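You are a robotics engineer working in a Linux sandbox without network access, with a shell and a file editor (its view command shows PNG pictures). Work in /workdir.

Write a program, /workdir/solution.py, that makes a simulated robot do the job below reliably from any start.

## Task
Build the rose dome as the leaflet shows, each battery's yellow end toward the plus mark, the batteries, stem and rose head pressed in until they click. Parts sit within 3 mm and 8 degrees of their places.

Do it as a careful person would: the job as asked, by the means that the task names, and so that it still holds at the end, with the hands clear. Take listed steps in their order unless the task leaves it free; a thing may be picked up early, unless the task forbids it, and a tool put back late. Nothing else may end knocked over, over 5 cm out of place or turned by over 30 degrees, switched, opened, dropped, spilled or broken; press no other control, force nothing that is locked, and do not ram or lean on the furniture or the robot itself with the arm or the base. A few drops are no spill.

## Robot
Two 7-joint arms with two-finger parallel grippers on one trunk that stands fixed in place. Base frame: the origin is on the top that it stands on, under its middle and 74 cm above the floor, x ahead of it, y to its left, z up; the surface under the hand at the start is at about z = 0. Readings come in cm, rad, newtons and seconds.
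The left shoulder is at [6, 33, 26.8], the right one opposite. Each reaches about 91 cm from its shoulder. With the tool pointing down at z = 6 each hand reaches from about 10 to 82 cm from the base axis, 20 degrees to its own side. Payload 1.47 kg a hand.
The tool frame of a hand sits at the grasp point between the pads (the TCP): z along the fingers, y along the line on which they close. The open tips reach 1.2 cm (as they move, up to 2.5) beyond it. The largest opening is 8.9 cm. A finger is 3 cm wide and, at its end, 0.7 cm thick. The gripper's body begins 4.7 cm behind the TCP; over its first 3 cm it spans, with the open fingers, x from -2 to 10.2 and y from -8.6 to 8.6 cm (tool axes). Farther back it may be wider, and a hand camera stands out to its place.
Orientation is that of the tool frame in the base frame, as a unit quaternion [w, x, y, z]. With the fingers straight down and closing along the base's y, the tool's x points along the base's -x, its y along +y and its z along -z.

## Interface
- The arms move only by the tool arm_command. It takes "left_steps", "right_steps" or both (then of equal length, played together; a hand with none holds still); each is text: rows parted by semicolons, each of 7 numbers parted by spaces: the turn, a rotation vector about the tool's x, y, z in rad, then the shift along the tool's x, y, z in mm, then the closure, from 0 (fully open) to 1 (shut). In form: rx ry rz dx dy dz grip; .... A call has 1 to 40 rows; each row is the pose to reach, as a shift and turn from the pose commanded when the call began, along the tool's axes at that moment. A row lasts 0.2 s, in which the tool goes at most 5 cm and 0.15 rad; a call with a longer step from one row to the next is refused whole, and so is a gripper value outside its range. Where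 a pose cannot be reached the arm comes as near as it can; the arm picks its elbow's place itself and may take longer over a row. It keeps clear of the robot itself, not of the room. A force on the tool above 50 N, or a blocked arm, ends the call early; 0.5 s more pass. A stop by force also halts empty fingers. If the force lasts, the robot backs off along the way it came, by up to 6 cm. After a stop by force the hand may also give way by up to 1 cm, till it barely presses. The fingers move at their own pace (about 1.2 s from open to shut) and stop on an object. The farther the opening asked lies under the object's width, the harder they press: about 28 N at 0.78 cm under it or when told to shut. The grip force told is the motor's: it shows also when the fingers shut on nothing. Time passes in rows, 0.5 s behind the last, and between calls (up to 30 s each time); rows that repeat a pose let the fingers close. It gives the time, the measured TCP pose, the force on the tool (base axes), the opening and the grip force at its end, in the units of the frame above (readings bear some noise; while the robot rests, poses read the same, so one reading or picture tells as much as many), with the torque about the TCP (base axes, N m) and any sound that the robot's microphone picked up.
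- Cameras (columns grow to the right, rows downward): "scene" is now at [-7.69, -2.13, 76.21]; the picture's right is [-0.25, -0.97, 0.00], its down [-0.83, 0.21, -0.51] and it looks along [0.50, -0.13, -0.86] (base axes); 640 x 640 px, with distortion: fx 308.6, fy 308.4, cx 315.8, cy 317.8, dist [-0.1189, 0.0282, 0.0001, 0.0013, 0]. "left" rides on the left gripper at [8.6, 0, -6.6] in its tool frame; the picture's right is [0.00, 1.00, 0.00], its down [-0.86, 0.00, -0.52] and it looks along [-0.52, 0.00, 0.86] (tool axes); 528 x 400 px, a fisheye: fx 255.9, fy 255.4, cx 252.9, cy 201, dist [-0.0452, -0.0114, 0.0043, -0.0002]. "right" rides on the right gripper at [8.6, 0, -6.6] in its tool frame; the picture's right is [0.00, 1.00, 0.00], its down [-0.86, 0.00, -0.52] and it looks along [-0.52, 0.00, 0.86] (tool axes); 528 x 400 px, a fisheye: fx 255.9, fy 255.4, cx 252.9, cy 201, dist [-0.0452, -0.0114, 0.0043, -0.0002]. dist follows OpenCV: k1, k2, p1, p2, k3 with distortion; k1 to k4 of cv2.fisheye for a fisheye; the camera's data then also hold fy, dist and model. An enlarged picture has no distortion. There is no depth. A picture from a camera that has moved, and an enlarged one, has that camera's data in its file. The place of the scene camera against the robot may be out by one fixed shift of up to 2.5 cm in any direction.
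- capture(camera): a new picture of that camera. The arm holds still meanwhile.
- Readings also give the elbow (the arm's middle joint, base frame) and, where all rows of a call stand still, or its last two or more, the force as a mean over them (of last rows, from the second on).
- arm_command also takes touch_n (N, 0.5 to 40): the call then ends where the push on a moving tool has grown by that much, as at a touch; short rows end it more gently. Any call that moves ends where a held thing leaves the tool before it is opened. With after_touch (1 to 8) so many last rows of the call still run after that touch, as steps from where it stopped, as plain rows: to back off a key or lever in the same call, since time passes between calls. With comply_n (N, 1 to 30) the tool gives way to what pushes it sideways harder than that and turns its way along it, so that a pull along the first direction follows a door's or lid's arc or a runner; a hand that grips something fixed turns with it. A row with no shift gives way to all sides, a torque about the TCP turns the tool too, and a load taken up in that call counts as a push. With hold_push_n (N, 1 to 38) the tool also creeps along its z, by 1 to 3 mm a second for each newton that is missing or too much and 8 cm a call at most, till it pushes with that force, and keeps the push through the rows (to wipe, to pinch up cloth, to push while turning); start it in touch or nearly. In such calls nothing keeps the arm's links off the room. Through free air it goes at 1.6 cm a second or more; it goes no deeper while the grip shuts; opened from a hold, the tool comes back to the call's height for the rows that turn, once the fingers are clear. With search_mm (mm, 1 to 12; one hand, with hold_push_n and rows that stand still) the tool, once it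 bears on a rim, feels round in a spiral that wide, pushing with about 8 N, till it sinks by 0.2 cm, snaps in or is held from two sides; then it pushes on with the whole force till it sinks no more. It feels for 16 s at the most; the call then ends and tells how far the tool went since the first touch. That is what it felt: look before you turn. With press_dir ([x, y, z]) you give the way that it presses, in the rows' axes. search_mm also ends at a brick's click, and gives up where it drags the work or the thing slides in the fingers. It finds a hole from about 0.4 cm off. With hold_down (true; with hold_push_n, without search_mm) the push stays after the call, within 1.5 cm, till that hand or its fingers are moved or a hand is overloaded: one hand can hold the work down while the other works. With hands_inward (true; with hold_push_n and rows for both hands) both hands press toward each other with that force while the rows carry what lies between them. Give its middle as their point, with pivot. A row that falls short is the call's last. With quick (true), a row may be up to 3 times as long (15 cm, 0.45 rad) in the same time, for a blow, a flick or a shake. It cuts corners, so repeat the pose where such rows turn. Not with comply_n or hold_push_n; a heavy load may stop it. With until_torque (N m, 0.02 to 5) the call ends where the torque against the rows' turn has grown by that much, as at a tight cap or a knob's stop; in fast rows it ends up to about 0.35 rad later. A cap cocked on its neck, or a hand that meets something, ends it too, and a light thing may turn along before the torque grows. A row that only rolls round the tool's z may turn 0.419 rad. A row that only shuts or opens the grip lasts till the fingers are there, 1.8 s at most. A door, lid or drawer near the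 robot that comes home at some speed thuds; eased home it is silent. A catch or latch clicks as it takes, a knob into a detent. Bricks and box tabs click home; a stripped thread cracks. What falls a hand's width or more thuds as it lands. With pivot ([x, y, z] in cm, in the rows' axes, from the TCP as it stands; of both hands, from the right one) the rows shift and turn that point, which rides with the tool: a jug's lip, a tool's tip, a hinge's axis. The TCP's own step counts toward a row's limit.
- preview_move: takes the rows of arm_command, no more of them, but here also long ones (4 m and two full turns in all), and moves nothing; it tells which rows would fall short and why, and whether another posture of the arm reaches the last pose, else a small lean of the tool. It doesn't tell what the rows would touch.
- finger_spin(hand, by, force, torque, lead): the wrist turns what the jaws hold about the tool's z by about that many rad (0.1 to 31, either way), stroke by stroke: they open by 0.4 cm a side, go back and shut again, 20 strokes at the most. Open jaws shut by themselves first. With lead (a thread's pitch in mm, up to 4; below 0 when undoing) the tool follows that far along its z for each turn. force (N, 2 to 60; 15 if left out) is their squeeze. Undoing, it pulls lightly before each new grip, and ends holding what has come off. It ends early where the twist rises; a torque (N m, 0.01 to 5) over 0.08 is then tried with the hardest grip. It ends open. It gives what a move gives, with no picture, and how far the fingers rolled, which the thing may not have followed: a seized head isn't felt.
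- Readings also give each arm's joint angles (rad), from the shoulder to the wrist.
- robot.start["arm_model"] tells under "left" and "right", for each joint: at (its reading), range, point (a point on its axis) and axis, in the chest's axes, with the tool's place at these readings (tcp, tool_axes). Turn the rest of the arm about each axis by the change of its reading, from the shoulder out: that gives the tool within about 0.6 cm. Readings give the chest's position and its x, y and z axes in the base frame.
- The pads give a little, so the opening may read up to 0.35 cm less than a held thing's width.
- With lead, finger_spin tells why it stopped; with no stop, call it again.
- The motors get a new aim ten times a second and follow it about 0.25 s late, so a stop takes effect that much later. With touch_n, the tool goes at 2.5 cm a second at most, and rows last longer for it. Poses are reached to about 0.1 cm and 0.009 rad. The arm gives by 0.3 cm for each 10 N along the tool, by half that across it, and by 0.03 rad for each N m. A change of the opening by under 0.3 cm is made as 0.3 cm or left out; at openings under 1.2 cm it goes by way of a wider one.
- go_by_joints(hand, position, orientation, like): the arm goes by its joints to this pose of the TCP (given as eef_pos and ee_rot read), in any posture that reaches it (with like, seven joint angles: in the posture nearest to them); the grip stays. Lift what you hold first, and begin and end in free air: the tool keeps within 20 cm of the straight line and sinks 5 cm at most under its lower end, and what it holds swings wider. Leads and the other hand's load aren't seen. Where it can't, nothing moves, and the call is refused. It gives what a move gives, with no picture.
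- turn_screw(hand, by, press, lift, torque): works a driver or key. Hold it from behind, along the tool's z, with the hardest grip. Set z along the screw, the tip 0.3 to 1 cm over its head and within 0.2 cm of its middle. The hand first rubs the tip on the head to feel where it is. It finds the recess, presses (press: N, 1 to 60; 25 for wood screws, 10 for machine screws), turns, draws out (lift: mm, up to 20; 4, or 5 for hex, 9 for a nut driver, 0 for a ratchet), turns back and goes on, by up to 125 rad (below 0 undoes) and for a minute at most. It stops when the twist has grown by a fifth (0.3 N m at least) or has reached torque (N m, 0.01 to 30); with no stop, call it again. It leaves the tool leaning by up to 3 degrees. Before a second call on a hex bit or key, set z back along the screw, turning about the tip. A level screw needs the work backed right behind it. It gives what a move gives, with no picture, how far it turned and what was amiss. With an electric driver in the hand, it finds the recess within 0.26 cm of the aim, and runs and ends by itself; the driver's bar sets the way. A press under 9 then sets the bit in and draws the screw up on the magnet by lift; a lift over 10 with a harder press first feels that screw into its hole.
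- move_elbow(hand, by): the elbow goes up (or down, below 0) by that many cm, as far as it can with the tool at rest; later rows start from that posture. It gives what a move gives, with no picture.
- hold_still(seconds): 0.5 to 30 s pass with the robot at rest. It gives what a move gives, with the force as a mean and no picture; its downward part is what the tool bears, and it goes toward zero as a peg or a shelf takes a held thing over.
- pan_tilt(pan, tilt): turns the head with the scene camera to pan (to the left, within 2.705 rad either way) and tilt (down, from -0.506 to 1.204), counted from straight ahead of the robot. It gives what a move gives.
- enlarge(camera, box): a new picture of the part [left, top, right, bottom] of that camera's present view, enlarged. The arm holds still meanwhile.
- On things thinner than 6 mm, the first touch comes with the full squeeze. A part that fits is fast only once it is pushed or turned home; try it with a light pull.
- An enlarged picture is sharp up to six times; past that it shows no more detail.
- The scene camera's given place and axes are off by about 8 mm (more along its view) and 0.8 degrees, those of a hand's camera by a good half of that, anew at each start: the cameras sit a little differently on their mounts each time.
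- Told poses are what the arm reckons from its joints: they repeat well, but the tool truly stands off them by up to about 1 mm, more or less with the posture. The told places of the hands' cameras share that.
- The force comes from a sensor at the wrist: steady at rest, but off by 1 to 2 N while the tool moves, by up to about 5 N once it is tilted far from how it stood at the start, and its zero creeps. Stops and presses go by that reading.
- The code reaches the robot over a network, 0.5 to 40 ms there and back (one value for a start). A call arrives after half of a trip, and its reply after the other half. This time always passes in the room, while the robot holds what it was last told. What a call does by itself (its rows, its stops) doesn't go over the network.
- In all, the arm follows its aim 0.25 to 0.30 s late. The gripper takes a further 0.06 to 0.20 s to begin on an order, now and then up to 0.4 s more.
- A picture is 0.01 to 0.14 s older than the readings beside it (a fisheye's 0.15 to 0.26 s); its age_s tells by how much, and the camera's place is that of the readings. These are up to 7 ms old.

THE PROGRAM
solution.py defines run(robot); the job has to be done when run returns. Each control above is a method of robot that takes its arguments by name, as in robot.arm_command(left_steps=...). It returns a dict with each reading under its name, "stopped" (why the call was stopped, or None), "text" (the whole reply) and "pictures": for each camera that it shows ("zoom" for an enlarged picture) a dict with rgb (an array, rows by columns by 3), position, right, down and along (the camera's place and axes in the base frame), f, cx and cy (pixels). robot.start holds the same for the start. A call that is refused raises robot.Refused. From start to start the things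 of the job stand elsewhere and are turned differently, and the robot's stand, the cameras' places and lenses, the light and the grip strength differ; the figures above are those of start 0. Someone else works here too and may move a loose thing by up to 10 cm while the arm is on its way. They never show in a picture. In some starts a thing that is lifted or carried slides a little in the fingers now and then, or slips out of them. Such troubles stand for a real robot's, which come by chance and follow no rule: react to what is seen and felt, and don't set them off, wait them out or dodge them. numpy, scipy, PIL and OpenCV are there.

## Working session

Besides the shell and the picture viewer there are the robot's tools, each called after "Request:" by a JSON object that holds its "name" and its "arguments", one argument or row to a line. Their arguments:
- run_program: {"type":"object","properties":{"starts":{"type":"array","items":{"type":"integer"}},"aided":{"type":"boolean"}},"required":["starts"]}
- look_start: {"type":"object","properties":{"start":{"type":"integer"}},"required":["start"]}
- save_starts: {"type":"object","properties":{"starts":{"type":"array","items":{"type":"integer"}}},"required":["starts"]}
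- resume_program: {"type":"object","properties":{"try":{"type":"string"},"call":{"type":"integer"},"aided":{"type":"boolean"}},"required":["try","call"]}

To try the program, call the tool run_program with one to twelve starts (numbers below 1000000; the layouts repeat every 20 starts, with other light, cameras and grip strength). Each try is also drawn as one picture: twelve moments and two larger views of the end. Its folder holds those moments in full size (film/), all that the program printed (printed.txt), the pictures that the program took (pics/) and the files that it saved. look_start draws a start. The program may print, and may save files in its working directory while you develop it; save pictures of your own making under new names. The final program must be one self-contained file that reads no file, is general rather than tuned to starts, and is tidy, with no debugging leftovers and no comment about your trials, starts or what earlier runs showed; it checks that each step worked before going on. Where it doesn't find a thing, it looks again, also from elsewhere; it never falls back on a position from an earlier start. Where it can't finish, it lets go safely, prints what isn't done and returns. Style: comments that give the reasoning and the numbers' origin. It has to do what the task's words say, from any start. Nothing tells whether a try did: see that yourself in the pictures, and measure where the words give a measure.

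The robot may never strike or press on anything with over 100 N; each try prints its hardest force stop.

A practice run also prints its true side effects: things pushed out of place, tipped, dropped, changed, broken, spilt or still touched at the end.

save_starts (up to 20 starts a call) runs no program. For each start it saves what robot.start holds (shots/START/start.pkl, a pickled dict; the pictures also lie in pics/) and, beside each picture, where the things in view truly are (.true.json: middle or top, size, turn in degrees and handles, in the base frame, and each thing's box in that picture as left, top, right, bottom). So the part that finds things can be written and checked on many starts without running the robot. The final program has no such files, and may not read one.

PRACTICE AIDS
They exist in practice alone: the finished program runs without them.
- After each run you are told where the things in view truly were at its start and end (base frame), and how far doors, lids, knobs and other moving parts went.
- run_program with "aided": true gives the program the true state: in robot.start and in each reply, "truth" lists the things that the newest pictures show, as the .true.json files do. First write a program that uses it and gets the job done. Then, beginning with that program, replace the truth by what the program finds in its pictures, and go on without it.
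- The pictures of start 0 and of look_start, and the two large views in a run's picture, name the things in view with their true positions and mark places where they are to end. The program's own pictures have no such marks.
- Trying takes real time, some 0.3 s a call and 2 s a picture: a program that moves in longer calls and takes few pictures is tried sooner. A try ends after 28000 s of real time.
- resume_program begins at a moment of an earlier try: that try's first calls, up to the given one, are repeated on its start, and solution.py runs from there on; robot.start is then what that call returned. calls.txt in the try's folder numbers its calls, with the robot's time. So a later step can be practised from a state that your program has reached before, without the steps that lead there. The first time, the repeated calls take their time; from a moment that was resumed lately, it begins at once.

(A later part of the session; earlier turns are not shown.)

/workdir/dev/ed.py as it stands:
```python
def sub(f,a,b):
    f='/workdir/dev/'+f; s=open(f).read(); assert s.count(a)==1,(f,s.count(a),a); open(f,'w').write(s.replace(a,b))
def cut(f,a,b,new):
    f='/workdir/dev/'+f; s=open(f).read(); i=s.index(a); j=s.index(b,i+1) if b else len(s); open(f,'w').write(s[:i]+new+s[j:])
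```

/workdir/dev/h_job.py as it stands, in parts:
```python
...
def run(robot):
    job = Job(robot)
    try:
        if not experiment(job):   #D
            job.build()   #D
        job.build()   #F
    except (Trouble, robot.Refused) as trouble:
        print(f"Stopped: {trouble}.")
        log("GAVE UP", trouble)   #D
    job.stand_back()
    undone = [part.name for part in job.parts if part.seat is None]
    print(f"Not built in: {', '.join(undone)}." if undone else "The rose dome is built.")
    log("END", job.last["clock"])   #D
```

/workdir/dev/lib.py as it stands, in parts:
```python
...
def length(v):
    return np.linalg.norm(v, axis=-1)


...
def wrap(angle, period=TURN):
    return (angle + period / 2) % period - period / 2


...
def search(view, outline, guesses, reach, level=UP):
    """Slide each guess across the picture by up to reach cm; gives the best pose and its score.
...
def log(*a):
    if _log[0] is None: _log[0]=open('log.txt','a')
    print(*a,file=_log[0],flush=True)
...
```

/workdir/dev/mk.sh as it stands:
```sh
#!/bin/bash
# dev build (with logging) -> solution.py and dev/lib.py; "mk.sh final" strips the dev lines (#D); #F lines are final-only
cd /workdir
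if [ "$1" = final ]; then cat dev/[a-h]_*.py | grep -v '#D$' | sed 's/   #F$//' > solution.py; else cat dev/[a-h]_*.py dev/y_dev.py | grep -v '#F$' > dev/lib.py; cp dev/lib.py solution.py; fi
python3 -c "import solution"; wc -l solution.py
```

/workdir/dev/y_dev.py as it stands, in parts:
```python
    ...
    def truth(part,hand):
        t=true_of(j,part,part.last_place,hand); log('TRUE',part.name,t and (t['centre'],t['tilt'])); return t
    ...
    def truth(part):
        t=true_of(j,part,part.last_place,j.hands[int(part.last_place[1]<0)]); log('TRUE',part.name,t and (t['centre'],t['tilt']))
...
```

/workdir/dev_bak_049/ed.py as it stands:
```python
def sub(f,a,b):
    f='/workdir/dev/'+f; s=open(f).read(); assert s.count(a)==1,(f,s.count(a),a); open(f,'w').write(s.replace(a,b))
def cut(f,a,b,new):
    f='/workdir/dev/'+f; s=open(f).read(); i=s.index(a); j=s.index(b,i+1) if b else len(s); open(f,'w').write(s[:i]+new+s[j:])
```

```bash
cd /workdir && grep -H "^SLIP" runs/*/log.txt | cut -c1-130; f=$(grep -l "^SLIP dome" runs/*/log.txt | head -1); grep -B6 -A16 "^SLIP dome" $f | cut -c1-170
```

```text
runs/033_start46/log.txt:SLIP leaf trio [25.09 -6.43 14.49] 3.28 1.2 stopped in row 3 (right hand): the held thing left the tool; 
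runs/033_start49/log.txt:SLIP leaf pair [25.6  20.95 14.73] 0.0 22.7 stopped (right hand): the held thing left the tool; the comma
runs/034_start76/log.txt:SLIP dome [ 42.76 -35.8    6.07] 0.0 16.1 stopped in row 7 (right hand): the held thing left the tool; th
runs/036_start85/log.txt:SLIP battery [40.81  4.4   5.76] 0.0 21.3 stopped in row 6 (left hand): the held thing left the tool; the
runs/036_start85/log.txt:SLIP rose head [32.96  4.69 10.57] 0.76 1.5 stopped (right hand): the held thing left the tool; the comma
runs/038_start83/log.txt:SLIP bow [42.64  1.77 21.24] 2.85 2.9 stopped in row 4 (left hand): the held thing left the tool; the com
runs/038_start87/log.txt:SLIP bow [35.4  -5.98 21.9 ] 2.71 0.6 None
runs/038_start93/log.txt:SLIP bow [ 37.36 -38.43   7.05] 2.73 0.0 stopped in row 7 (right hand): the held thing left the tool; the
runs/038_start93/log.txt:SLIP bow [ 37.68 -38.59   3.6 ] 2.73 0.0 stopped in row 4 (right hand): the held thing left the tool; the
runs/038_start93/log.txt:SLIP bow [ 37.34 -38.65   6.5 ] 2.93 1.5 stopped in row 7 (right hand): the held thing left the tool; the
runs/038_start93/log.txt:SLIP bow [ 38.58 -38.68   5.08] 2.68 0.1 stopped in row 6 (right hand): the held thing left the tool; the
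runs/039_start85/log.txt:SLIP leaf pair [30.48 30.47  2.42] 0.0 20.4 stopped in row 4 (left hand): the held thing left the tool; t
runs/039_start93/log.txt:SLIP bow [ 38.92 -39.03  10.97] 1.8 0.0 stopped in row 2 (right hand): the held thing left the tool; the 
runs/039_start93/log.txt:SLIP bow [ 39.37 -39.47   6.85] 2.4 0.0 stopped in row 7 (right hand): the held thing left the tool; the 
runs/040_start93/log.txt:SLIP bow [ 34.98 -37.5    2.05] 0.0 21.4 stopped in row 10 (right hand): the held thing left the tool; th
runs/040_start93/log.txt:SLIP bow [ 34.46 -36.45   7.24] 0.0 22.0 stopped in row 7 (right hand): the held thing left the tool; the
runs/041_start113/log.txt:SLIP bow [ 44.61 -41.55  13.08] 2.75 0.3 None
runs/041_start113/log.txt:SLIP bow [ 44.2 -41.1   1.3] 2.35 2.2 stopped in row 12 (right hand): the held thing left the tool; the 
runs/041_start87/log.txt:SLIP bow [ 29.94 -40.04   1.14] 2.65 0.9 stopped in row 2 (right hand): the held thing left the tool; the
runs/041_start87/log.txt:SLIP bow [ 29.86 -40.06   1.37] 2.71 1.3 stopped in row 2 (right hand): the held thing left the tool; the
runs/041_start87/log.txt:SLIP bow [ 30.93 -40.14   6.8 ] 2.28 0.0 stopped in row 7 (right hand): the held thing left the tool; the
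runs/041_start87/log.txt:SLIP bow [ 36.43 -40.79   2.74] 2.48 0.0 stopped in row 3 (right hand): the held thing left the tool; the
runs/041_start87/log.txt:SLIP bow [ 36.49 -40.79   7.14] 2.32 0.1 stopped in row 7 (right hand): the held thing left the tool; the
runs/041_start88/log.txt:SLIP bow [ 30.91 -27.75   7.14] 2.64 1.2 stopped in row 7 (left hand): the held thing left the tool; the 
runs/041_start88/log.txt:SLIP bow [ 31.73 -35.03   6.84] 2.49 0.0 stopped in row 7 (right hand): the held thing left the tool; the
runs/041_start88/log.txt:SLIP bow [ 31.78 -35.22   4.61] 2.23 0.0 stopped in row 5 (right hand): the held thing left the tool; the
runs/041_start90/log.txt:SLIP bow [ 8.41 -9.58  7.07] 2.73 0.1 stopped in row 7 (left hand): the held thing left the tool; the com
runs/041_start93/log.txt:SLIP bow [ 37.45 -38.43   7.25] 3.28 1.0 stopped in row 7 (right hand): the held thing left the tool; the
runs/042_start93/log.txt:SLIP bow [ 37.4  -38.44   7.11] 1.67 0.0 stopped in row 7 (right hand): the held thing left the tool; the
runs/043_start120/log.txt:SLIP bow [ 38.13 -12.94  21.87] 2.77 0.4 None
runs/043_start121/log.txt:SLIP bow [33.34  2.82 22.27] 2.73 0.0 None
runs/043_start122/log.txt:SLIP bow [21.66 -1.46 22.44] 2.72 0.1 None
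runs/043_start123/log.txt:SLIP bow [42.71  1.56 22.37] 2.71 0.1 None
runs/043_start124/log.txt:SLIP bow [ 21.84 -11.97  22.4 ] 2.79 0.0 None
runs/043_start125/log.txt:SLIP bow [ 38.54 -12.    22.44] 2.75 0.1 None
runs/043_start126/log.txt:SLIP bow [28.33 -9.89 22.4 ] 2.75 0.4 None
runs/043_start127/log.txt:SLIP bow [35.36 -5.73 22.41] 2.76 0.1 None
runs/043_start128/log.txt:SLIP bow [37.04  5.41 22.44] 2.71 0.1 None
runs/043_start129/log.txt:SLIP bow [19.48 -6.78 22.4 ] 2.81 0.0 None
runs/046_start129/log.txt:SLIP bow [ 19.38 -43.61   5.96] 1.57 0.0 stopped in row 7 (right hand): the held thing left the tool; th
runs/047_start134/log.txt:SLIP battery [15.94  7.16  4.65] 0.0 18.5 stopped in row 10 (left hand): the held thing left the tool; t
runs/048_start1008/log.txt:SLIP sepal star [ 37.98 -48.31   7.64] 0.0 20.6 stopped in row 21 (right hand): the held thing left the
runs/048_start1113/log.txt:SLIP leaf pair [ 22.74 -50.33   7.63] 0.0 21.9 stopped in row 7 (right hand): the held thing left the t
runs/050_start142/log.txt:SLIP sepal star [42.36  2.55  9.68] 0.0 18.3 stopped (left hand): the held thing left the tool; the comm
runs/050_start144/log.txt:SLIP rose head [42.96  5.56 11.14] 2.2 1.7 stopped (left hand): the held thing left the tool; the comman
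runs/050_start153/log.txt:SLIP moss cover [ 11.79 -13.42   5.33] 0.0 18.9 stopped in row 6 (left hand): the held thing left the to
  [059_glance_dome cpu 55]
glance dome right [ 42.58 -35.96   0.  ] missing []
plan dome 88 [(0.3, 'r', -0.0, 14.02), (0.3, 'r', -0.0, 14.14), (0.3, 'r', -0.0, 14.68)]
  [060_take_dome cpu 57]
gauge [ 42.74 -35.86  -0.14] moved [ 0.16  0.1  -0.14] yaw -0.0 tilt 0.0 score 0.34
closed 2.17 27.3 off [ 0.03 -0.03 -0.  ] F [-1.  -0.3  0.2]
SLIP dome [ 42.76 -35.8    6.07] 0.0 16.1 stopped in row 7 (right hand): the held thing left the tool; the commanded pose is now the measured one
TROUBLE dome the dome has slipped out of the fingers
===== dome 667.6
FIND dome
  [061_find cpu 57]
plan dome 85 [(0.3, 'r', -0.0, 14.44), (0.3, 'r', -0.0, 14.05), (0.3, 'r', -0.0, 13.6)]
  [062_glance_dome cpu 58]
glance dome right [ 42.59 -36.4    0.  ] missing []
plan dome 85 [(0.3, 'r', -0.0, 14.66), (0.3, 'r', -0.0, 14.27), (0.3, 'r', -0.0, 13.82)]
  [063_take_dome cpu 59]
gauge [ 42.62 -36.14  -0.09] moved [ 0.02  0.27 -0.09] yaw -0.0 tilt 0.0 score 0.36
closed 2.2 27.9 off [ 0.01 -0.06 -0.03] F [-0.4  0.9  0. ]
  [064_base cpu 60]
base [27.07 -2.14  0.  ] moved [-0.05 -0.    0.  ] yaw 149.0 score 0.30 top [-0. -0.  0.] 0.30
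backdrop [0. 0. 0.]
  [065_held_dome cpu 60]
held [ 0.13  0.05 -0.  ] [-0.25 -0.13 -0.  ] score 0.70 gap 2.2
```

```bash
cd /workdir && cat > dev/stats.py <<'E'
import sys,re,collections
S=collections.defaultdict(list)
for d in sys.argv[1:]:
    part=None
    for l in open(d+'/log.txt'):
        w=l.split()
        if not w: continue
        if w[0]=='=====': part=w[-2]
        m=re.search(r'score (\S+)',l)
        if m and w[0] in('gauge','base','held','inspect') and float(m.group(1))>0: S[part,w[0]].append((float(m.group(1)),d.split('/')[-1].replace('start','')))
for k,v in S.items():
    v.sort(); print(*k,len(v),'med %.2f'%v[len(v)//2][0],*['%.2f(%s)'%x if x[0]<.42 else '%.2f'%x[0] for x in v[:4]])
E
python3 dev/stats.py runs/047* runs/050*
```

```text
battery gauge 52 med 0.74 0.55 0.55 0.58 0.59
battery base 87 med 0.75 0.60 0.62 0.62 0.64
battery held 45 med 0.87 0.58 0.69 0.73 0.74
battery inspect 43 med 0.55 0.45 0.45 0.47 0.48
cover gauge 22 med 0.74 0.66 0.67 0.69 0.71
cover base 42 med 0.73 0.61 0.62 0.62 0.63
cover held 21 med 0.83 0.33(050_144) 0.70 0.70 0.71
cover inspect 21 med 0.75 0.62 0.63 0.67 0.70
ring gauge 23 med 0.99 0.72 0.96 0.97 0.98
ring base 45 med 0.62 0.36(050_142) 0.52 0.52 0.53
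ring held 23 med 0.64 0.14(050_142) 0.37(050_142) 0.60 0.61
ring inspect 22 med 0.97 0.82 0.85 0.94 0.94
stem gauge 21 med 0.96 0.87 0.88 0.91 0.93
stem base 42 med 0.58 0.42 0.43 0.49 0.53
stem held 21 med 0.89 0.77 0.79 0.80 0.85
stem inspect 21 med 0.86 0.80 0.83 0.83 0.84
pair gauge 24 med 0.63 0.51 0.55 0.55 0.58
pair base 46 med 0.66 0.47 0.50 0.51 0.53
pair held 23 med 0.56 0.30(050_153) 0.33(050_143) 0.34(047_133) 0.47
pair inspect 23 med 0.70 0.60 0.61 0.63 0.64
trio gauge 23 med 0.66 0.50 0.50 0.56 0.62
trio base 44 med 0.60 0.47 0.48 0.52 0.53
trio held 22 med 0.64 0.55 0.57 0.59 0.60
trio inspect 22 med 0.68 0.61 0.62 0.63 0.64
star gauge 23 med 0.59 0.51 0.57 0.57 0.57
star base 42 med 0.60 0.48 0.49 0.52 0.52
star held 21 med 0.54 0.49 0.50 0.50 0.52
star inspect 21 med 0.60 0.52 0.56 0.58 0.58
head gauge 32 med 0.98 0.40(047_135) 0.49 0.60 0.77
head base 42 med 0.67 0.52 0.54 0.54 0.54
head held 21 med 1.00 0.84 0.86 0.86 0.97
head inspect 21 med 1.00 1.00 1.00 1.00 1.00
dome gauge 21 med 0.75 0.65 0.69 0.70 0.71
dome base 44 med 0.81 0.35(047_132) 0.35(050_143) 0.38(047_130) 0.38(050_149)
dome held 21 med 0.73 0.64 0.64 0.65 0.68
dome inspect 23 med 0.79 0.70 0.73 0.73 0.73
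bow gauge 22 med 0.71 0.42 0.63 0.65 0.66
bow base 46 med 0.85 0.44 0.44 0.45 0.52
bow held 22 med 0.59 0.46 0.46 0.47 0.48
bow inspect 46 med 0.70 0.39(050_143) 0.45 0.45 0.46
```

```bash
cd /workdir && cat >> dev/y_dev.py <<'E'
def verdict(j):
    T=j.robot.capture(camera='scene').get('truth',[]); B=[t for t in T if t['name'].endswith('base')]
    if not B: return
    B=B[0]; out=[]
    for t in T:
        nm=t['name'].split()[-1]; per={'ring':45,'pair':180,'trio':120,'star':72,'bow':180,'battery':360}.get(nm)
        if per or nm in('cover','stem','head','dome'):
            out.append('%s z%.1f%s%s'%(nm,t['centre'][2],' y%d'%wrap(t['yaw']-B['yaw'],per) if per else ' d%.1f'%length(np.subtract(t['centre'],B['centre'])[:2]),' t%d'%t['tilt'] if t['tilt']>1 and nm!='battery' else ''))
    log('VERDICT',', '.join(out))
E
python3 - <<'E'
import sys; sys.path.insert(0,'/workdir/dev')
from ed import *
sub('h_job.py','''    log("END", job.last["clock"])   #D
''','''    verdict(job)   #D
    log("END", job.last["clock"])   #D
''')
E
dev/mk.sh
mkdir -p dev_bak_050 && cp dev/*.py dev_bak_050/
```

```text
2606 solution.py
```

Request:
{"name": "run_program", "arguments": {
  "starts": [2401,2402,2403,2407,2408,2416,2411,2504,2505,2509],
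  "aided": true
}}

```text
start 2401: the program ran to its end; ended at 2517 s after 1926 calls; force stops 0; side effects: none; picture: runs/051_start2401/film.png
truly, at the start (base frame, cm): marble dome base middle [33.2, 2.5, 3.2], turned -170.0 degrees; moss cover middle [17.3, -16.1, 2.0], turned -151.0 degrees; light ring middle [29.4, 28.4, 0.6], turned -151.0 degrees; large leaf pair middle [19.1, 30.6, 0.9], turned -153.0 degrees; small leaf trio middle [34.9, 46.8, 1.0], turned -14.0 degrees; sepal star middle [48.6, 11.6, 0.6], turned 72.0 degrees; clear dome middle [38.7, -14.6, 10.4], turned -169.0 degrees; satin bow middle [33.0, -33.3, 1.4], turned -67.0 degrees; battery middle [15.7, 1.4, 0.7], turned -145.0 degrees; battery middle [46.6, 5.3, 0.7], turned 97.0 degrees; rose stem middle [47.8, 44.0, 5.1], turned -90.0 degrees; silk rose head middle [57.7, 44.0, 2.0], turned -12.0 degrees; battery rest middle [28.3, 19.5, 0.6], turned -90.0 degrees; peg board middle [43.8, 35.5, 1.4], turned -90.0 degrees; leaflet middle [63.9, 8.1, 13.3], turned -90.0 degrees
truly, at the end (base frame, cm): marble dome base middle [33.3, 2.7, 3.2], turned -170.0 degrees; moss cover middle [33.2, 2.6, 4.4], turned -119.0 degrees; light ring middle [33.3, 2.7, 5.8], turned 146.0 degrees; large leaf pair middle [33.3, 2.7, 7.8], turned 25.0 degrees; small leaf trio middle [32.7, 2.5, 9.5], turned -172.0 degrees; sepal star middle [33.5, 2.8, 11.0], turned 45.0 degrees; clear dome middle [33.4, 2.6, 12.0], turned -156.0 degrees; satin bow middle [33.4, 2.6, 21.0], turned 14.0 degrees; silk rose head middle [33.3, 2.8, 14.7], turned 18.0 degrees
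stem: the stem was dropped
stem: it does not go home
stem: it does not go home
leaf pair: the leaf pair was dropped
leaf pair: it does not come to stand on its foot
bow: the dome does not stay in the middle of the base
bow: the dome does not stay in the middle of the base
bow: the dome does not stay in the middle of the base
bow: the dome does not stay in the middle of the base
bow: the dome does not stay in the middle of the base
bow: the dome does not stay in the middle of the base
bow: it sits loose, 0.1 cm and 6 degrees off its place
Stopped: the bow would not go in.
Not built in: bow.

start 2402: the program ran to its end; ended at 713 s after 498 calls; force stops 0; side effects: none; picture: runs/051_start2402/film.png
truly, at the start (base frame, cm): marble dome base middle [21.7, -1.4, 3.2], turned -96.0 degrees; moss cover middle [43.9, -6.1, 2.0], turned -87.0 degrees; light ring middle [33.5, 43.6, 0.6], turned 63.0 degrees; large leaf pair middle [42.5, 49.9, 1.9], turned 100.0 degrees; small leaf trio middle [43.1, 22.0, 0.9], turned 31.0 degrees; sepal star middle [49.8, 10.3, 0.6], turned 96.0 degrees; clear dome middle [47.6, -32.9, 10.4], turned 147.0 degrees; satin bow middle [23.0, -30.8, 1.4], turned -106.0 degrees; battery middle [37.2, 9.9, 0.7], turned 60.0 degrees; battery middle [25.0, 47.5, 0.7], turned -79.0 degrees; rose stem middle [50.2, 48.3, 5.1], turned -90.0 degrees; silk rose head middle [31.2, 27.7, 3.6], turned -73.0 degrees; leaflet middle [65.9, 1.1, 13.3], turned -86.0 degrees; peg board middle [46.2, 39.8, 1.4], turned -90.0 degrees; battery rest middle [29.2, 27.2, 0.6], turned -104.0 degrees
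truly, at the end (base frame, cm): marble dome base middle [21.8, -1.3, 3.2], turned -95.0 degrees; moss cover middle [21.8, -1.4, 4.4], turned -138.0 degrees; light ring middle [21.8, -1.4, 5.8], turned -50.0 degrees; large leaf pair middle [42.5, 49.9, 1.9], turned 100.0 degrees; small leaf trio middle [43.1, 22.0, 0.9], turned 31.0 degrees; sepal star middle [49.8, 10.3, 0.6], turned 96.0 degrees; clear dome middle [47.6, -32.9, 10.4], turned 147.0 degrees; satin bow middle [23.0, -30.8, 1.4], turned -106.0 degrees; rose stem middle [37.2, 28.0, 0.5], turned 27.0 degrees; silk rose head middle [31.2, 27.7, 3.6], turned -74.0 degrees
stem: the stem was dropped
stem: the fingers closed to 0.0 cm, and not on it
stem: the fingers closed to 0.0 cm, and not on it
stem: the fingers closed to 0.0 cm, and not on it
stem: the fingers closed to 0.0 cm, and not on it
stem: the fingers closed to 0.0 cm, and not on it
stem: the fingers closed to 0.0 cm, and not on it
Stopped: the stem would not go in.
Not built in: stem, leaf pair, leaf trio, sepal star, rose head, dome, bow.

start 2403: the program ran to its end; ended at 540 s after 414 calls; force stops 0; side effects: none; picture: runs/051_start2403/film.png
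truly, at the start (base frame, cm): marble dome base middle [42.8, 1.6, 3.2], turned 41.0 degrees; moss cover middle [11.3, -12.4, 2.0], turned 71.0 degrees; light ring middle [64.5, 31.7, 0.6], turned 3.0 degrees; large leaf pair middle [9.4, 13.4, 0.9], turned 48.0 degrees; small leaf trio middle [33.8, 56.5, 0.9], turned 41.0 degrees; sepal star middle [45.1, 18.6, 0.6], turned -162.0 degrees; clear dome middle [45.4, -23.5, 10.4], turned 5.0 degrees; satin bow middle [30.3, -19.8, 1.4], turned 59.0 degrees; battery middle [22.0, -8.4, 0.7], turned 127.0 degrees; battery middle [28.2, -7.0, 0.7], turned 64.0 degrees; rose stem middle [47.8, 44.0, 5.1], turned -90.0 degrees; silk rose head middle [31.9, 17.7, 2.2], turned 167.0 degrees; battery rest middle [26.5, 21.2, 0.6], turned -95.0 degrees; leaflet middle [68.2, -4.4, 13.3], turned -90.0 degrees; peg board middle [43.8, 35.5, 1.4], turned -90.0 degrees; floral foam block middle [73.0, -45.8, 5.5], turned -99.0 degrees
truly, at the end (base frame, cm): marble dome base middle [42.6, 1.6, 3.2], turned 40.0 degrees; moss cover middle [42.6, 1.6, 4.4], turned 112.0 degrees; light ring middle [42.6, 1.5, 5.8], turned -50.0 degrees; large leaf pair middle [9.4, 13.4, 0.9], turned 48.0 degrees; small leaf trio middle [33.8, 56.5, 0.9], turned 41.0 degrees; sepal star middle [45.1, 18.6, 0.6], turned -162.0 degrees; clear dome middle [45.4, -23.5, 10.4], turned 5.0 degrees; satin bow middle [30.3, -19.8, 1.4], turned 59.0 degrees; rose stem middle [35.2, 25.5, 1.2], turned -71.0 degrees; silk rose head middle [31.9, 17.7, 2.2], turned 167.0 degrees
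stem: the stem was dropped
stem: no hand has room to take it and build it in
stem: no hand has room to take it and build it in
stem: no hand has room to take it and build it in
stem: no hand has room to take it and build it in
stem: no hand has room to take it and build it in
stem: no hand has room to take it and build it in
Stopped: the stem would not go in.
Not built in: stem, leaf pair, leaf trio, sepal star, rose head, dome, bow.

start 2407: the program ran to its end; ended at 1137 s after 819 calls; force stops 0; side effects: none; picture: runs/051_start2407/film.png
truly, at the start (base frame, cm): marble dome base middle [35.3, -5.9, 3.2], turned -105.0 degrees; moss cover middle [24.0, -24.3, 2.0], turned 170.0 degrees; light ring middle [49.3, -14.1, 0.6], turned -114.0 degrees; large leaf pair middle [37.8, 35.3, 1.9], turned 38.0 degrees; small leaf trio middle [19.1, 0.2, 1.7], turned 66.0 degrees; sepal star middle [32.6, 11.4, 0.6], turned 79.0 degrees; clear dome middle [46.1, -28.0, 10.4], turned -1.0 degrees; satin bow middle [29.8, -40.0, 1.4], turned -153.0 degrees; battery middle [35.4, -21.6, 0.7], turned -40.0 degrees; battery middle [61.9, 25.3, 0.7], turned 120.0 degrees; rose stem middle [47.8, 34.0, 5.1], turned -90.0 degrees; silk rose head middle [23.4, 20.9, 2.0], turned -109.0 degrees; peg board middle [43.8, 25.5, 1.4], turned -90.0 degrees; leaflet middle [66.3, -3.3, 13.3], turned -87.0 degrees; battery rest middle [16.1, -0.3, 0.6], turned -87.0 degrees
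truly, at the end (base frame, cm): marble dome base middle [35.2, -5.8, 3.2], turned -105.0 degrees; moss cover middle [35.2, -5.8, 4.4], turned -159.0 degrees; light ring middle [35.2, -5.8, 5.8], turned -105.0 degrees; large leaf pair middle [35.1, -5.8, 7.8], turned 65.0 degrees; small leaf trio middle [35.8, -5.6, 9.5], turned 13.0 degrees; sepal star middle [35.3, -5.8, 11.0], turned 39.0 degrees; clear dome middle [35.2, -5.9, 12.0], turned 29.0 degrees; satin bow middle [35.3, -5.9, 21.0], turned -107.0 degrees; silk rose head middle [35.0, -5.8, 14.7], turned 106.0 degrees
stem: the stem was dropped
leaf pair: the leaf pair was dropped
leaf pair: the fingers met something on their way down
leaf pair: the fingers met something on their way down
leaf trio: it sits loose, 0.0 cm and 7 degrees off its place
The rose dome is built.

start 2408: the program ran to its end; ended at 1230 s after 779 calls; force stops 0; side effects: none; picture: runs/051_start2408/film.png
truly, at the start (base frame, cm): marble dome base middle [37.1, 5.6, 3.2], turned 0.0 degrees; moss cover middle [15.7, -17.6, 2.0], turned 173.0 degrees; light ring middle [31.1, 31.8, 0.6], turned -12.0 degrees; large leaf pair middle [28.6, 39.5, 0.9], turned -180.0 degrees; small leaf trio middle [50.3, 33.0, 1.9], turned 12.0 degrees; sepal star middle [28.0, 19.5, 0.6], turned -150.0 degrees; clear dome middle [47.0, -32.9, 10.4], turned 84.0 degrees; satin bow middle [30.9, -27.7, 1.4], turned -34.0 degrees; battery middle [22.7, -2.4, 0.7], turned 111.0 degrees; battery middle [26.7, 25.3, 0.7], turned -167.0 degrees; rose stem middle [50.0, 43.4, 5.1], turned -95.0 degrees; silk rose head middle [8.7, 12.0, 2.0], turned 88.0 degrees; leaflet middle [58.4, 0.0, 13.3], turned -90.0 degrees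; peg board middle [45.2, 35.4, 1.4], turned -95.0 degrees; battery rest middle [16.8, 9.5, 0.6], turned -60.0 degrees
truly, at the end (base frame, cm): marble dome base middle [36.8, 5.7, 3.2], turned 0.0 degrees; moss cover middle [36.8, 5.8, 4.4], turned 173.0 degrees; light ring middle [36.8, 5.8, 5.8], turned 0.0 degrees; large leaf pair middle [45.1, -7.2, 1.0], turned -54.0 degrees; small leaf trio middle [50.3, 33.0, 1.9], turned 12.0 degrees; sepal star middle [28.0, 19.5, 0.6], turned -150.0 degrees; clear dome middle [46.7, -34.9, 10.4], turned 85.0 degrees; satin bow middle [30.9, -27.7, 1.4], turned -34.0 degrees; rose stem middle [36.8, 5.7, 8.7], turned 103.0 degrees; silk rose head middle [8.7, 12.0, 2.0], turned 88.0 degrees
stem: the stem was dropped
stem: the stem is gone from where it was
leaf pair: the leaf pair was dropped
leaf pair: the fingers met something on their way down
leaf pair: the fingers met something on their way down
leaf pair: the fingers met something on their way down
leaf pair: no hand has room to take it and build it in
leaf pair: no hand has room to take it and build it in
leaf pair: no hand has room to take it and build it in
Stopped: the leaf pair would not go in.
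Not built in: leaf pair, leaf trio, sepal star, rose head, dome, bow.

start 2416: the program ran to its end; ended at 763 s after 539 calls; force stops 0; side effects: none; picture: runs/051_start2416/film.png
truly, at the start (base frame, cm): marble dome base middle [27.9, -2.3, 3.2], turned 149.0 degrees; moss cover middle [4.9, -16.2, 2.0], turned 17.0 degrees; light ring middle [39.0, -18.3, 0.6], turned 58.0 degrees; large leaf pair middle [55.6, 27.0, 0.9], turned -147.0 degrees; small leaf trio middle [40.4, 20.3, 1.9], turned 153.0 degrees; sepal star middle [44.1, -6.5, 0.6], turned 32.0 degrees; clear dome middle [42.7, -35.9, 10.4], turned -149.0 degrees; satin bow middle [26.6, -36.6, 1.4], turned 23.0 degrees; battery middle [44.9, 9.4, 0.7], turned 155.0 degrees; battery middle [13.6, 11.0, 0.7], turned -57.0 degrees; rose stem middle [41.9, 40.0, 5.1], turned -88.0 degrees; silk rose head middle [34.5, 27.5, 3.3], turned -93.0 degrees; leaflet middle [60.7, -2.0, 13.3], turned -90.0 degrees; battery rest middle [23.3, 14.5, 0.6], turned -90.0 degrees; peg board middle [38.1, 31.4, 1.4], turned -88.0 degrees
truly, at the end (base frame, cm): marble dome base middle [27.8, -2.4, 3.2], turned 148.0 degrees; moss cover middle [27.9, -2.4, 4.4], turned -33.0 degrees; light ring middle [27.9, -2.4, 5.8], turned 58.0 degrees; large leaf pair middle [52.7, 19.7, 0.9], turned 34.0 degrees; small leaf trio middle [27.5, -50.5, 0.9], turned -76.0 degrees; sepal star middle [44.1, -6.5, 0.6], turned 32.0 degrees; clear dome middle [42.7, -35.9, 10.4], turned -149.0 degrees; satin bow middle [26.6, -36.6, 1.4], turned 23.0 degrees; rose stem middle [27.8, -2.4, 8.7], turned 148.0 degrees; silk rose head middle [34.5, 27.5, 3.3], turned -93.0 degrees
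battery: the fingers closed to 0.0 cm, and not on it
stem: the stem was dropped
leaf pair: the leaf pair was dropped
leaf pair: no hand has room to turn it over
leaf pair: no hand has room to turn it over
leaf pair: no hand has room to turn it over
leaf pair: no hand has room to turn it over
leaf pair: no hand has room to turn it over
leaf pair: no hand has room to turn it over
Stopped: the leaf pair would not go in.
Not built in: leaf pair, leaf trio, sepal star, rose head, dome, bow.

start 2411: the program ran to its end; ended at 805 s after 564 calls; force stops 0; side effects: none; picture: runs/051_start2411/film.png
truly, at the start (base frame, cm): marble dome base middle [36.3, -1.8, 3.2], turned -92.0 degrees; moss cover middle [17.6, -21.7, 2.0], turned 163.0 degrees; light ring middle [11.2, 6.8, 0.6], turned -155.0 degrees; large leaf pair middle [46.0, 42.0, 1.9], turned -80.0 degrees; small leaf trio middle [35.5, 23.5, 0.9], turned 0.0 degrees; sepal star middle [21.6, 23.7, 0.6], turned -110.0 degrees; clear dome middle [47.1, -26.4, 10.4], turned 115.0 degrees; satin bow middle [30.9, -43.3, 1.4], turned -133.0 degrees; battery middle [30.4, -14.4, 0.7], turned 160.0 degrees; battery middle [43.6, 11.6, 0.7], turned 29.0 degrees; rose stem middle [53.1, 42.0, 5.1], turned -86.0 degrees; silk rose head middle [60.4, 29.8, 2.3], turned 23.0 degrees; peg board middle [49.7, 33.3, 1.4], turned -86.0 degrees; battery rest middle [28.3, 14.5, 0.6], turned -90.0 degrees; leaflet middle [67.8, -7.0, 13.3], turned -92.0 degrees
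truly, at the end (base frame, cm): marble dome base middle [36.3, -2.1, 3.2], turned -92.0 degrees; moss cover middle [36.3, -2.0, 4.4], turned 66.0 degrees; light ring middle [36.3, -2.0, 5.8], turned 178.0 degrees; large leaf pair middle [46.1, 43.5, 1.9], turned -83.0 degrees; small leaf trio middle [35.5, 23.5, 0.9], turned 0.0 degrees; sepal star middle [21.6, 23.7, 0.6], turned -110.0 degrees; clear dome middle [47.1, -26.4, 10.4], turned 115.0 degrees; satin bow middle [30.9, -43.3, 1.4], turned -133.0 degrees; rose stem middle [36.3, -2.1, 8.7], turned -37.0 degrees; silk rose head middle [60.4, 29.8, 2.3], turned 23.0 degrees
stem: the stem was dropped
stem: the fingers met something on their way down
stem: the fingers met something on their way down
stem: the fingers met something on their way down
stem: the fingers met something on their way down
stem: it does not go home
stem: the right hand does not get through: the pose is out of reach
Stopped: the stem would not go in.
Not built in: stem, leaf pair, leaf trio, sepal star, rose head, dome, bow.

start 2504: the program ran to its end; ended at 1912 s after 1311 calls; force stops 0; side effects: none; picture: runs/051_start2504/film.png
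truly, at the start (base frame, cm): marble dome base middle [21.8, -12.1, 3.2], turned -96.0 degrees; moss cover middle [3.2, -21.6, 2.0], turned 0.0 degrees; light ring middle [37.7, -26.6, 0.6], turned -11.0 degrees; large leaf pair middle [42.6, 7.6, 0.9], turned -29.0 degrees; small leaf trio middle [34.0, 45.1, 0.9], turned 104.0 degrees; sepal star middle [37.7, -5.4, 0.6], turned -139.0 degrees; clear dome middle [41.9, -43.3, 10.4], turned 177.0 degrees; satin bow middle [15.9, -51.1, 1.4], turned -52.0 degrees; battery middle [26.3, 1.4, 0.7], turned -19.0 degrees; battery middle [35.3, -12.3, 0.7], turned -81.0 degrees; rose stem middle [42.8, 34.0, 5.1], turned -90.0 degrees; silk rose head middle [49.2, 33.5, 2.0], turned -153.0 degrees; leaflet middle [62.0, -17.4, 13.3], turned -93.0 degrees; battery rest middle [23.3, 9.5, 0.6], turned -90.0 degrees; floral foam block middle [68.0, -55.8, 5.5], turned -99.0 degrees; floral foam block middle [68.8, -65.0, 5.5], turned -86.0 degrees
truly, at the end (base frame, cm): marble dome base middle [21.8, -12.1, 3.2], turned -97.0 degrees; moss cover middle [21.8, -12.1, 4.4], turned -52.0 degrees; light ring middle [21.7, -12.1, 5.8], turned -7.0 degrees; large leaf pair middle [21.7, -12.0, 7.8], turned 83.0 degrees; small leaf trio middle [21.3, -11.8, 9.5], turned 143.0 degrees; sepal star middle [21.6, -12.1, 11.0], turned -169.0 degrees; clear dome middle [21.8, -12.0, 12.0], turned -99.0 degrees; satin bow middle [27.1, -42.6, 2.6], turned 22.0 degrees; silk rose head middle [21.8, -12.0, 14.7], turned 25.0 degrees
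light ring: the light ring was dropped
leaf pair: the fingers closed to 0.0 cm, and not on it
leaf trio: the leaf trio was dropped
leaf trio: it sits loose, 0.0 cm and 7 degrees off its place
sepal star: the sepal star was dropped
bow: the bow was dropped
bow: the fingers met something on their way down
bow: the bow is nowhere to be seen
bow: the bow is nowhere to be seen
bow: the bow is nowhere to be seen
bow: the bow is nowhere to be seen
bow: the bow is nowhere to be seen
Stopped: the bow would not go in.
Not built in: bow.

start 2505: the program ran to its end; ended at 1527 s after 1075 calls; force stops 0; side effects: none; picture: runs/051_start2505/film.png
truly, at the start (base frame, cm): marble dome base middle [38.6, -12.0, 3.2], turned -7.0 degrees; moss cover middle [20.1, -19.7, 2.0], turned -148.0 degrees; light ring middle [22.4, -0.5, 0.6], turned -76.0 degrees; large leaf pair middle [30.7, 30.4, 0.9], turned 85.0 degrees; small leaf trio middle [44.0, 38.1, 1.9], turned -176.0 degrees; sepal star middle [8.4, 14.2, 0.6], turned 98.0 degrees; clear dome middle [44.5, -35.6, 10.4], turned 102.0 degrees; satin bow middle [28.9, -34.9, 1.4], turned -120.0 degrees; battery middle [40.7, 4.4, 0.7], turned 104.0 degrees; battery middle [11.7, -0.9, 0.7], turned 143.0 degrees; rose stem middle [48.3, 42.4, 5.1], turned -87.0 degrees; silk rose head middle [21.6, 15.7, 3.2], turned -121.0 degrees; leaflet middle [60.7, -2.0, 13.3], turned -90.0 degrees; floral foam block middle [68.0, -50.8, 5.5], turned -99.0 degrees; peg board middle [44.7, 33.7, 1.4], turned -87.0 degrees; battery rest middle [22.1, 15.6, 0.6], turned -86.0 degrees
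truly, at the end (base frame, cm): marble dome base middle [38.5, -11.9, 3.2], turned -8.0 degrees; moss cover middle [38.6, -11.9, 4.4], turned -158.0 degrees; light ring middle [38.6, -12.0, 5.8], turned -98.0 degrees; large leaf pair middle [38.6, -12.0, 7.8], turned 173.0 degrees; small leaf trio middle [39.2, -12.1, 9.5], turned -8.0 degrees; sepal star middle [38.4, -11.9, 11.0], turned 136.0 degrees; clear dome middle [38.4, -12.0, 12.0], turned 116.0 degrees; satin bow middle [36.0, -24.1, 1.4], turned -154.0 degrees; silk rose head middle [38.6, -11.8, 14.7], turned 9.0 degrees
light ring: the light ring was dropped
leaf trio: the fingers met something on their way down
leaf trio: the leaf trio was dropped
sepal star: the sepal star was dropped
bow: the bow was dropped
bow: no hand has room to take it and build it in
bow: no hand has room to take it and build it in
bow: no hand has room to take it and build it in
bow: no hand has room to take it and build it in
bow: no hand has room to take it and build it in
bow: no hand has room to take it and build it in
Stopped: the bow would not go in.
Not built in: bow.

start 2509: the program ran to its end; ended at 1892 s after 1351 calls; force stops 0; side effects: none; picture: runs/051_start2509/film.png
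truly, at the start (base frame, cm): marble dome base middle [19.4, -7.0, 3.2], turned 111.0 degrees; moss cover middle [46.6, -22.0, 2.0], turned -83.0 degrees; light ring middle [22.4, 21.9, 0.6], turned 113.0 degrees; large leaf pair middle [29.7, 37.5, 0.9], turned 95.0 degrees; small leaf trio middle [46.4, 27.4, 1.9], turned 97.0 degrees; sepal star middle [9.2, 8.1, 0.6], turned -16.0 degrees; clear dome middle [50.3, -40.8, 10.4], turned -104.0 degrees; satin bow middle [17.3, -43.4, 1.4], turned -154.0 degrees; battery middle [22.6, -25.4, 0.7], turned 20.0 degrees; battery middle [45.2, -6.1, 0.7], turned 23.0 degrees; rose stem middle [49.7, 36.7, 5.1], turned -89.0 degrees; silk rose head middle [50.4, 14.1, 2.5], turned -126.0 degrees; leaflet middle [66.6, -6.9, 13.3], turned -93.0 degrees; battery rest middle [28.3, 9.5, 0.6], turned -90.0 degrees; peg board middle [45.9, 28.1, 1.4], turned -89.0 degrees
truly, at the end (base frame, cm): marble dome base middle [19.3, -6.9, 3.2], turned 111.0 degrees; moss cover middle [19.3, -6.9, 4.4], turned -84.0 degrees; light ring middle [19.4, -6.9, 5.8], turned 66.0 degrees; large leaf pair middle [19.3, -6.8, 7.8], turned -67.0 degrees; small leaf trio middle [19.9, -6.8, 9.5], turned 5.0 degrees; sepal star middle [19.5, -6.8, 11.0], turned 39.0 degrees; clear dome middle [19.4, -6.8, 12.0], turned -34.0 degrees; satin bow middle [17.0, -33.0, 1.4], turned -133.0 degrees; silk rose head middle [19.4, -6.9, 14.7], turned -77.0 degrees
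battery: the fingers closed to 0.0 cm, and not on it
light ring: the light ring was dropped
leaf trio: the leaf trio was dropped
sepal star: the sepal star was dropped
bow: the bow was dropped
bow: the bow is nowhere to be seen
bow: the bow is nowhere to be seen
bow: the bow is nowhere to be seen
bow: the bow is nowhere to be seen
bow: the bow is nowhere to be seen
bow: the bow is nowhere to be seen
Stopped: the bow would not go in.
Not built in: bow.
```

```bash
cd /workdir; grep -H VERDICT runs/051*/log.txt | cut -c10-220; F='^(=====|TROUBLE|TRUE|size up|turned over|tipped|STOP|TRAVEL|SLIP|DROPPED|MAKE|gauge|closed|held|lowered|inspect|HEARD|SEARCH|SHIFT)'; for s in 2402 2403; do echo "## $s"; awk '/DROPPED stem/{f=1} f' runs/051_start$s/log.txt | grep -E "$F|^plan" | cut -c1-150 | head -14; done; echo "## 2411";  awk '/DROPPED stem/{f=1} f' runs/051_start2411/log.txt | grep -E "$F|^SHORT" | cut -c1-150 | head -40
```

```text
start2401/log.txt:VERDICT cover z4.4 d0.1, ring z5.8 y1, pair z7.8 y15, trio z9.5 y-2, star z11.0 y-1, dome z12.0 d0.1, bow z21.0 y4, battery z3.5 y0, battery z3.5 y0, stem z8.7 d0.0, head z14.7 d0.1
start2402/log.txt:VERDICT cover z4.4 d0.1, ring z5.8 y0, pair z1.9 y15, trio z0.9 y6, star z0.6 y-25, dome z10.4 d40.8, bow z1.4 y-11, battery z3.5 y0, stem z0.5 d33.1 t93, head z3.6 d30.5 t123
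start2403/log.txt:VERDICT cover z4.4 d0.0, ring z5.8 y0, pair z0.9 y8, trio z0.9 y1, star z0.6 y14, dome z10.4 d25.3, bow z1.4 y19, battery z3.5 y0, battery z3.4 y0, stem z1.2 d25.0 t104, head z2.2 d19.3 t84
start2407/log.txt:VERDICT cover z4.4 d0.0, ring z5.8 y0, pair z7.8 y-10, trio z9.5 y-2, star z11.0 y0, dome z12.0 d0.1, bow z21.0 y-2, stem z8.7 d0.0, head z14.7 d0.2
start2408/log.txt:VERDICT cover z4.4 d0.1, ring z5.8 y0, pair z1.0 y-54 t66, trio z1.9 y12, star z0.6 y-6, dome z10.4 d41.8, bow z1.4 y-34, stem z8.7 d0.0, head z2.0 d28.8 t77
start2411/log.txt:VERDICT cover z4.4 d0.1, ring z5.8 y0, pair z1.9 y9, trio z0.9 y-28, star z0.6 y-18, dome z10.4 d26.6, bow z1.4 y-41, battery z3.5 y0, battery z3.5 y-1, stem z8.7 d0.0, head z2.3 d40.0 t88
start2416/log.txt:VERDICT cover z4.4 d0.1, ring z5.8 y0, pair z0.9 y66 t178, trio z0.9 y16, star z0.6 y28, dome z10.4 d36.7, bow z1.4 y55, battery z3.5 y1, battery z3.5 y1, stem z8.7 d0.0, head z3.3 d30.6 t86
start2504/log.txt:VERDICT cover z4.4 d0.0, ring z5.8 y0, pair z7.8 y0, trio z9.5 y0, star z11.0 y0, dome z12.0 d0.1, bow z2.6 y-61 t90, head z14.7 d0.1
start2505/log.txt:VERDICT cover z4.4 d0.1, ring z5.8 y0, pair z7.8 y1, trio z9.5 y0, star z11.0 y0, dome z12.0 d0.1, bow z1.4 y34, head z14.7 d0.1
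start2509/log.txt:VERDICT cover z4.4 d0.0, ring z5.8 y0, pair z7.8 y2, trio z9.5 y14, star z11.0 y0, dome z12.0 d0.1, bow z1.4 y-64, head z14.7 d0.1
## 2402
DROPPED stem [33.17 18.32 11.09] [1.13 0.34 0.  ]
TROUBLE stem the stem was dropped
===== stem 405.5
size up stem [30.78 28.09  1.56] tilt 1 score 0.14
size up stem [31.05 23.66  3.91] tilt 119 score 0.00
size up stem [39.42 24.28  0.83] tilt 94 score 0.71
TRUE stem ([37.2, 28.0, 0.5], 94)
plan stem 1 [(10.3, 'l', 1.05, 0.44)]
plan stem 1 [(10.3, 'l', 1.05, 0.44)]
gauge [39.15 24.62  0.82] moved [-0.26  0.35 -0.02] yaw -59.4 tilt 94.0 score 0.72
closed 0.0 21.3 off [ 0.02 -0.01  0.18] F [0.3 0.3 0.2]
TROUBLE stem the fingers closed to 0.0 cm, and not on it
===== stem 535.1
plan stem 1 [(13.0, 'l', 1.05, 0.42)]
## 2403
DROPPED stem [45.23 23.75 10.41] [0.01 0.57 0.  ]
TROUBLE stem the stem was dropped
===== stem 392.4
size up stem [40.54 18.23  3.91] tilt 119 score 0.00
size up stem [49.71 23.29  0.93] tilt 90 score 0.30
size up stem [38.84 27.32  2.21] tilt 104 score 0.71
TRUE stem ([35.2, 25.5, 1.2], 104)
plan stem 0 []
plan stem 0 []
plan stem 0 []
plan stem 0 []
plan stem 0 []
MAKE WAY stem
plan stem 0 []
## 2411
DROPPED stem [39.29  5.8  12.08] [ 0.03  1.07 -0.  ]
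TROUBLE stem the stem was dropped
===== stem 406.6
size up stem [42.17 -3.06  4.09] tilt 113 score 0.11
size up stem [51.08 18.07  0.82] tilt 93 score 0.67
TRUE stem ([47.1, 19.3, 0.5], 94)
gauge [50.72 18.14  0.73] moved [-0.36  0.07 -0.08] yaw -18.9 tilt 93.4 score 0.85
gauge [50.66 18.18  0.79] moved [-0.06  0.04  0.06] yaw -18.9 tilt 93.4 score 0.84
TROUBLE stem the fingers met something on their way down
===== stem 512.4
gauge [50.64 18.15  0.78] moved [-0.02 -0.02 -0.01] yaw -18.9 tilt 93.4 score 0.83
TROUBLE stem the fingers met something on their way down
===== stem 540.3
gauge [50.68 18.16  0.77] moved [ 0.04  0.   -0.02] yaw -18.9 tilt 93.4 score 0.86
TROUBLE stem the fingers met something on their way down
===== stem 568.8
gauge [51.04 18.01  0.82] moved [ 0.36 -0.15  0.05] yaw -18.9 tilt 93.4 score 0.72
TROUBLE stem the fingers met something on their way down
===== stem 596.8
gauge [50.68 18.13  0.73] moved [-0.36  0.12 -0.09] yaw -18.9 tilt 93.4 score 0.81
gauge [50.66 18.13  0.8 ] moved [-0.02 -0.    0.07] yaw -18.9 tilt 93.4 score 0.78
closed 0.61 27.0 off [0.07 0.02 0.01] F [-0.6  0.7  0.9]
held [-0.4  -0.11  0.05] [ 0.11  0.15 -0.  ] score 0.75 gap 0.61
lowered [-0.   -0.01  0.61] F [-0.6 -0.2  1.1] M [-0.03, -0.09, 0.0] 0.61 3
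lowered [-0.01  0.    0.6 ] F [-0.5 -0.1  1.8] M [-0.02, -0.07, -0.03] 0.61 6
lowered [-0.02 -0.01  0.6 ] F [-0.1  0.   1.8] M [-0.01, -0.1, -0.03] 0.61 4
lowered [-0.02  0.    0.59] F [-0.9 -0.3  1.7] M [-0.04, -0.06, 0.0] 0.58 9
held [0.02 0.04 0.  ] [-0.02 -0.37  0.  ] score 0.75 gap 0.58
lowered [-0.02  0.01  0.59] F [-0.7  0.1  1.2] M [-0.03, -0.13, 0.01] 0.58 3
lowered [0.   0.02 0.58] F [-0.9 -0.1  1.1] M [-0.04, -0.05, -0.01] 0.58 6
lowered [-0.02 -0.01  0.59] F [-0.7  0.1  0.8] M [-0.08, 0.01, 0.0] 0.58 4
lowered [-0.02 -0.01  0.59] F [-1.   0.1  1.7] M [-0.07, -0.03, 0.02] 0.58 9
held [0.   0.01 0.  ] [-0.15 -0.29  0.  ] score 0.76 gap 0.58
lowered [ 0.03 -0.    0.59] F [-0.5 -1.   1.3] M [0.02, -0.11, -0.06] 0.58 3
lowered [0.03 0.01 0.59] F [-0.4 -0.9  1.3] M [-0.05, -0.02, -0.03] 0.58 6
lowered [0.03 0.01 0.59] F [-0.3 -0.2  1.1] M [-0.05, -0.08, 0.01] 0.58 4
lowered [ 0.04 -0.01  0.55] F [-0.3 -0.2  1.3] M [-0.09, 0.03, 0.02] 0.58 9
TROUBLE stem it does not go home
===== stem 702.6
lowered [-0.01  0.1  -0.23] F [-0.2 -0.1  1. ] M [-0.05, -0.1, -0.02] 0.61 3
```

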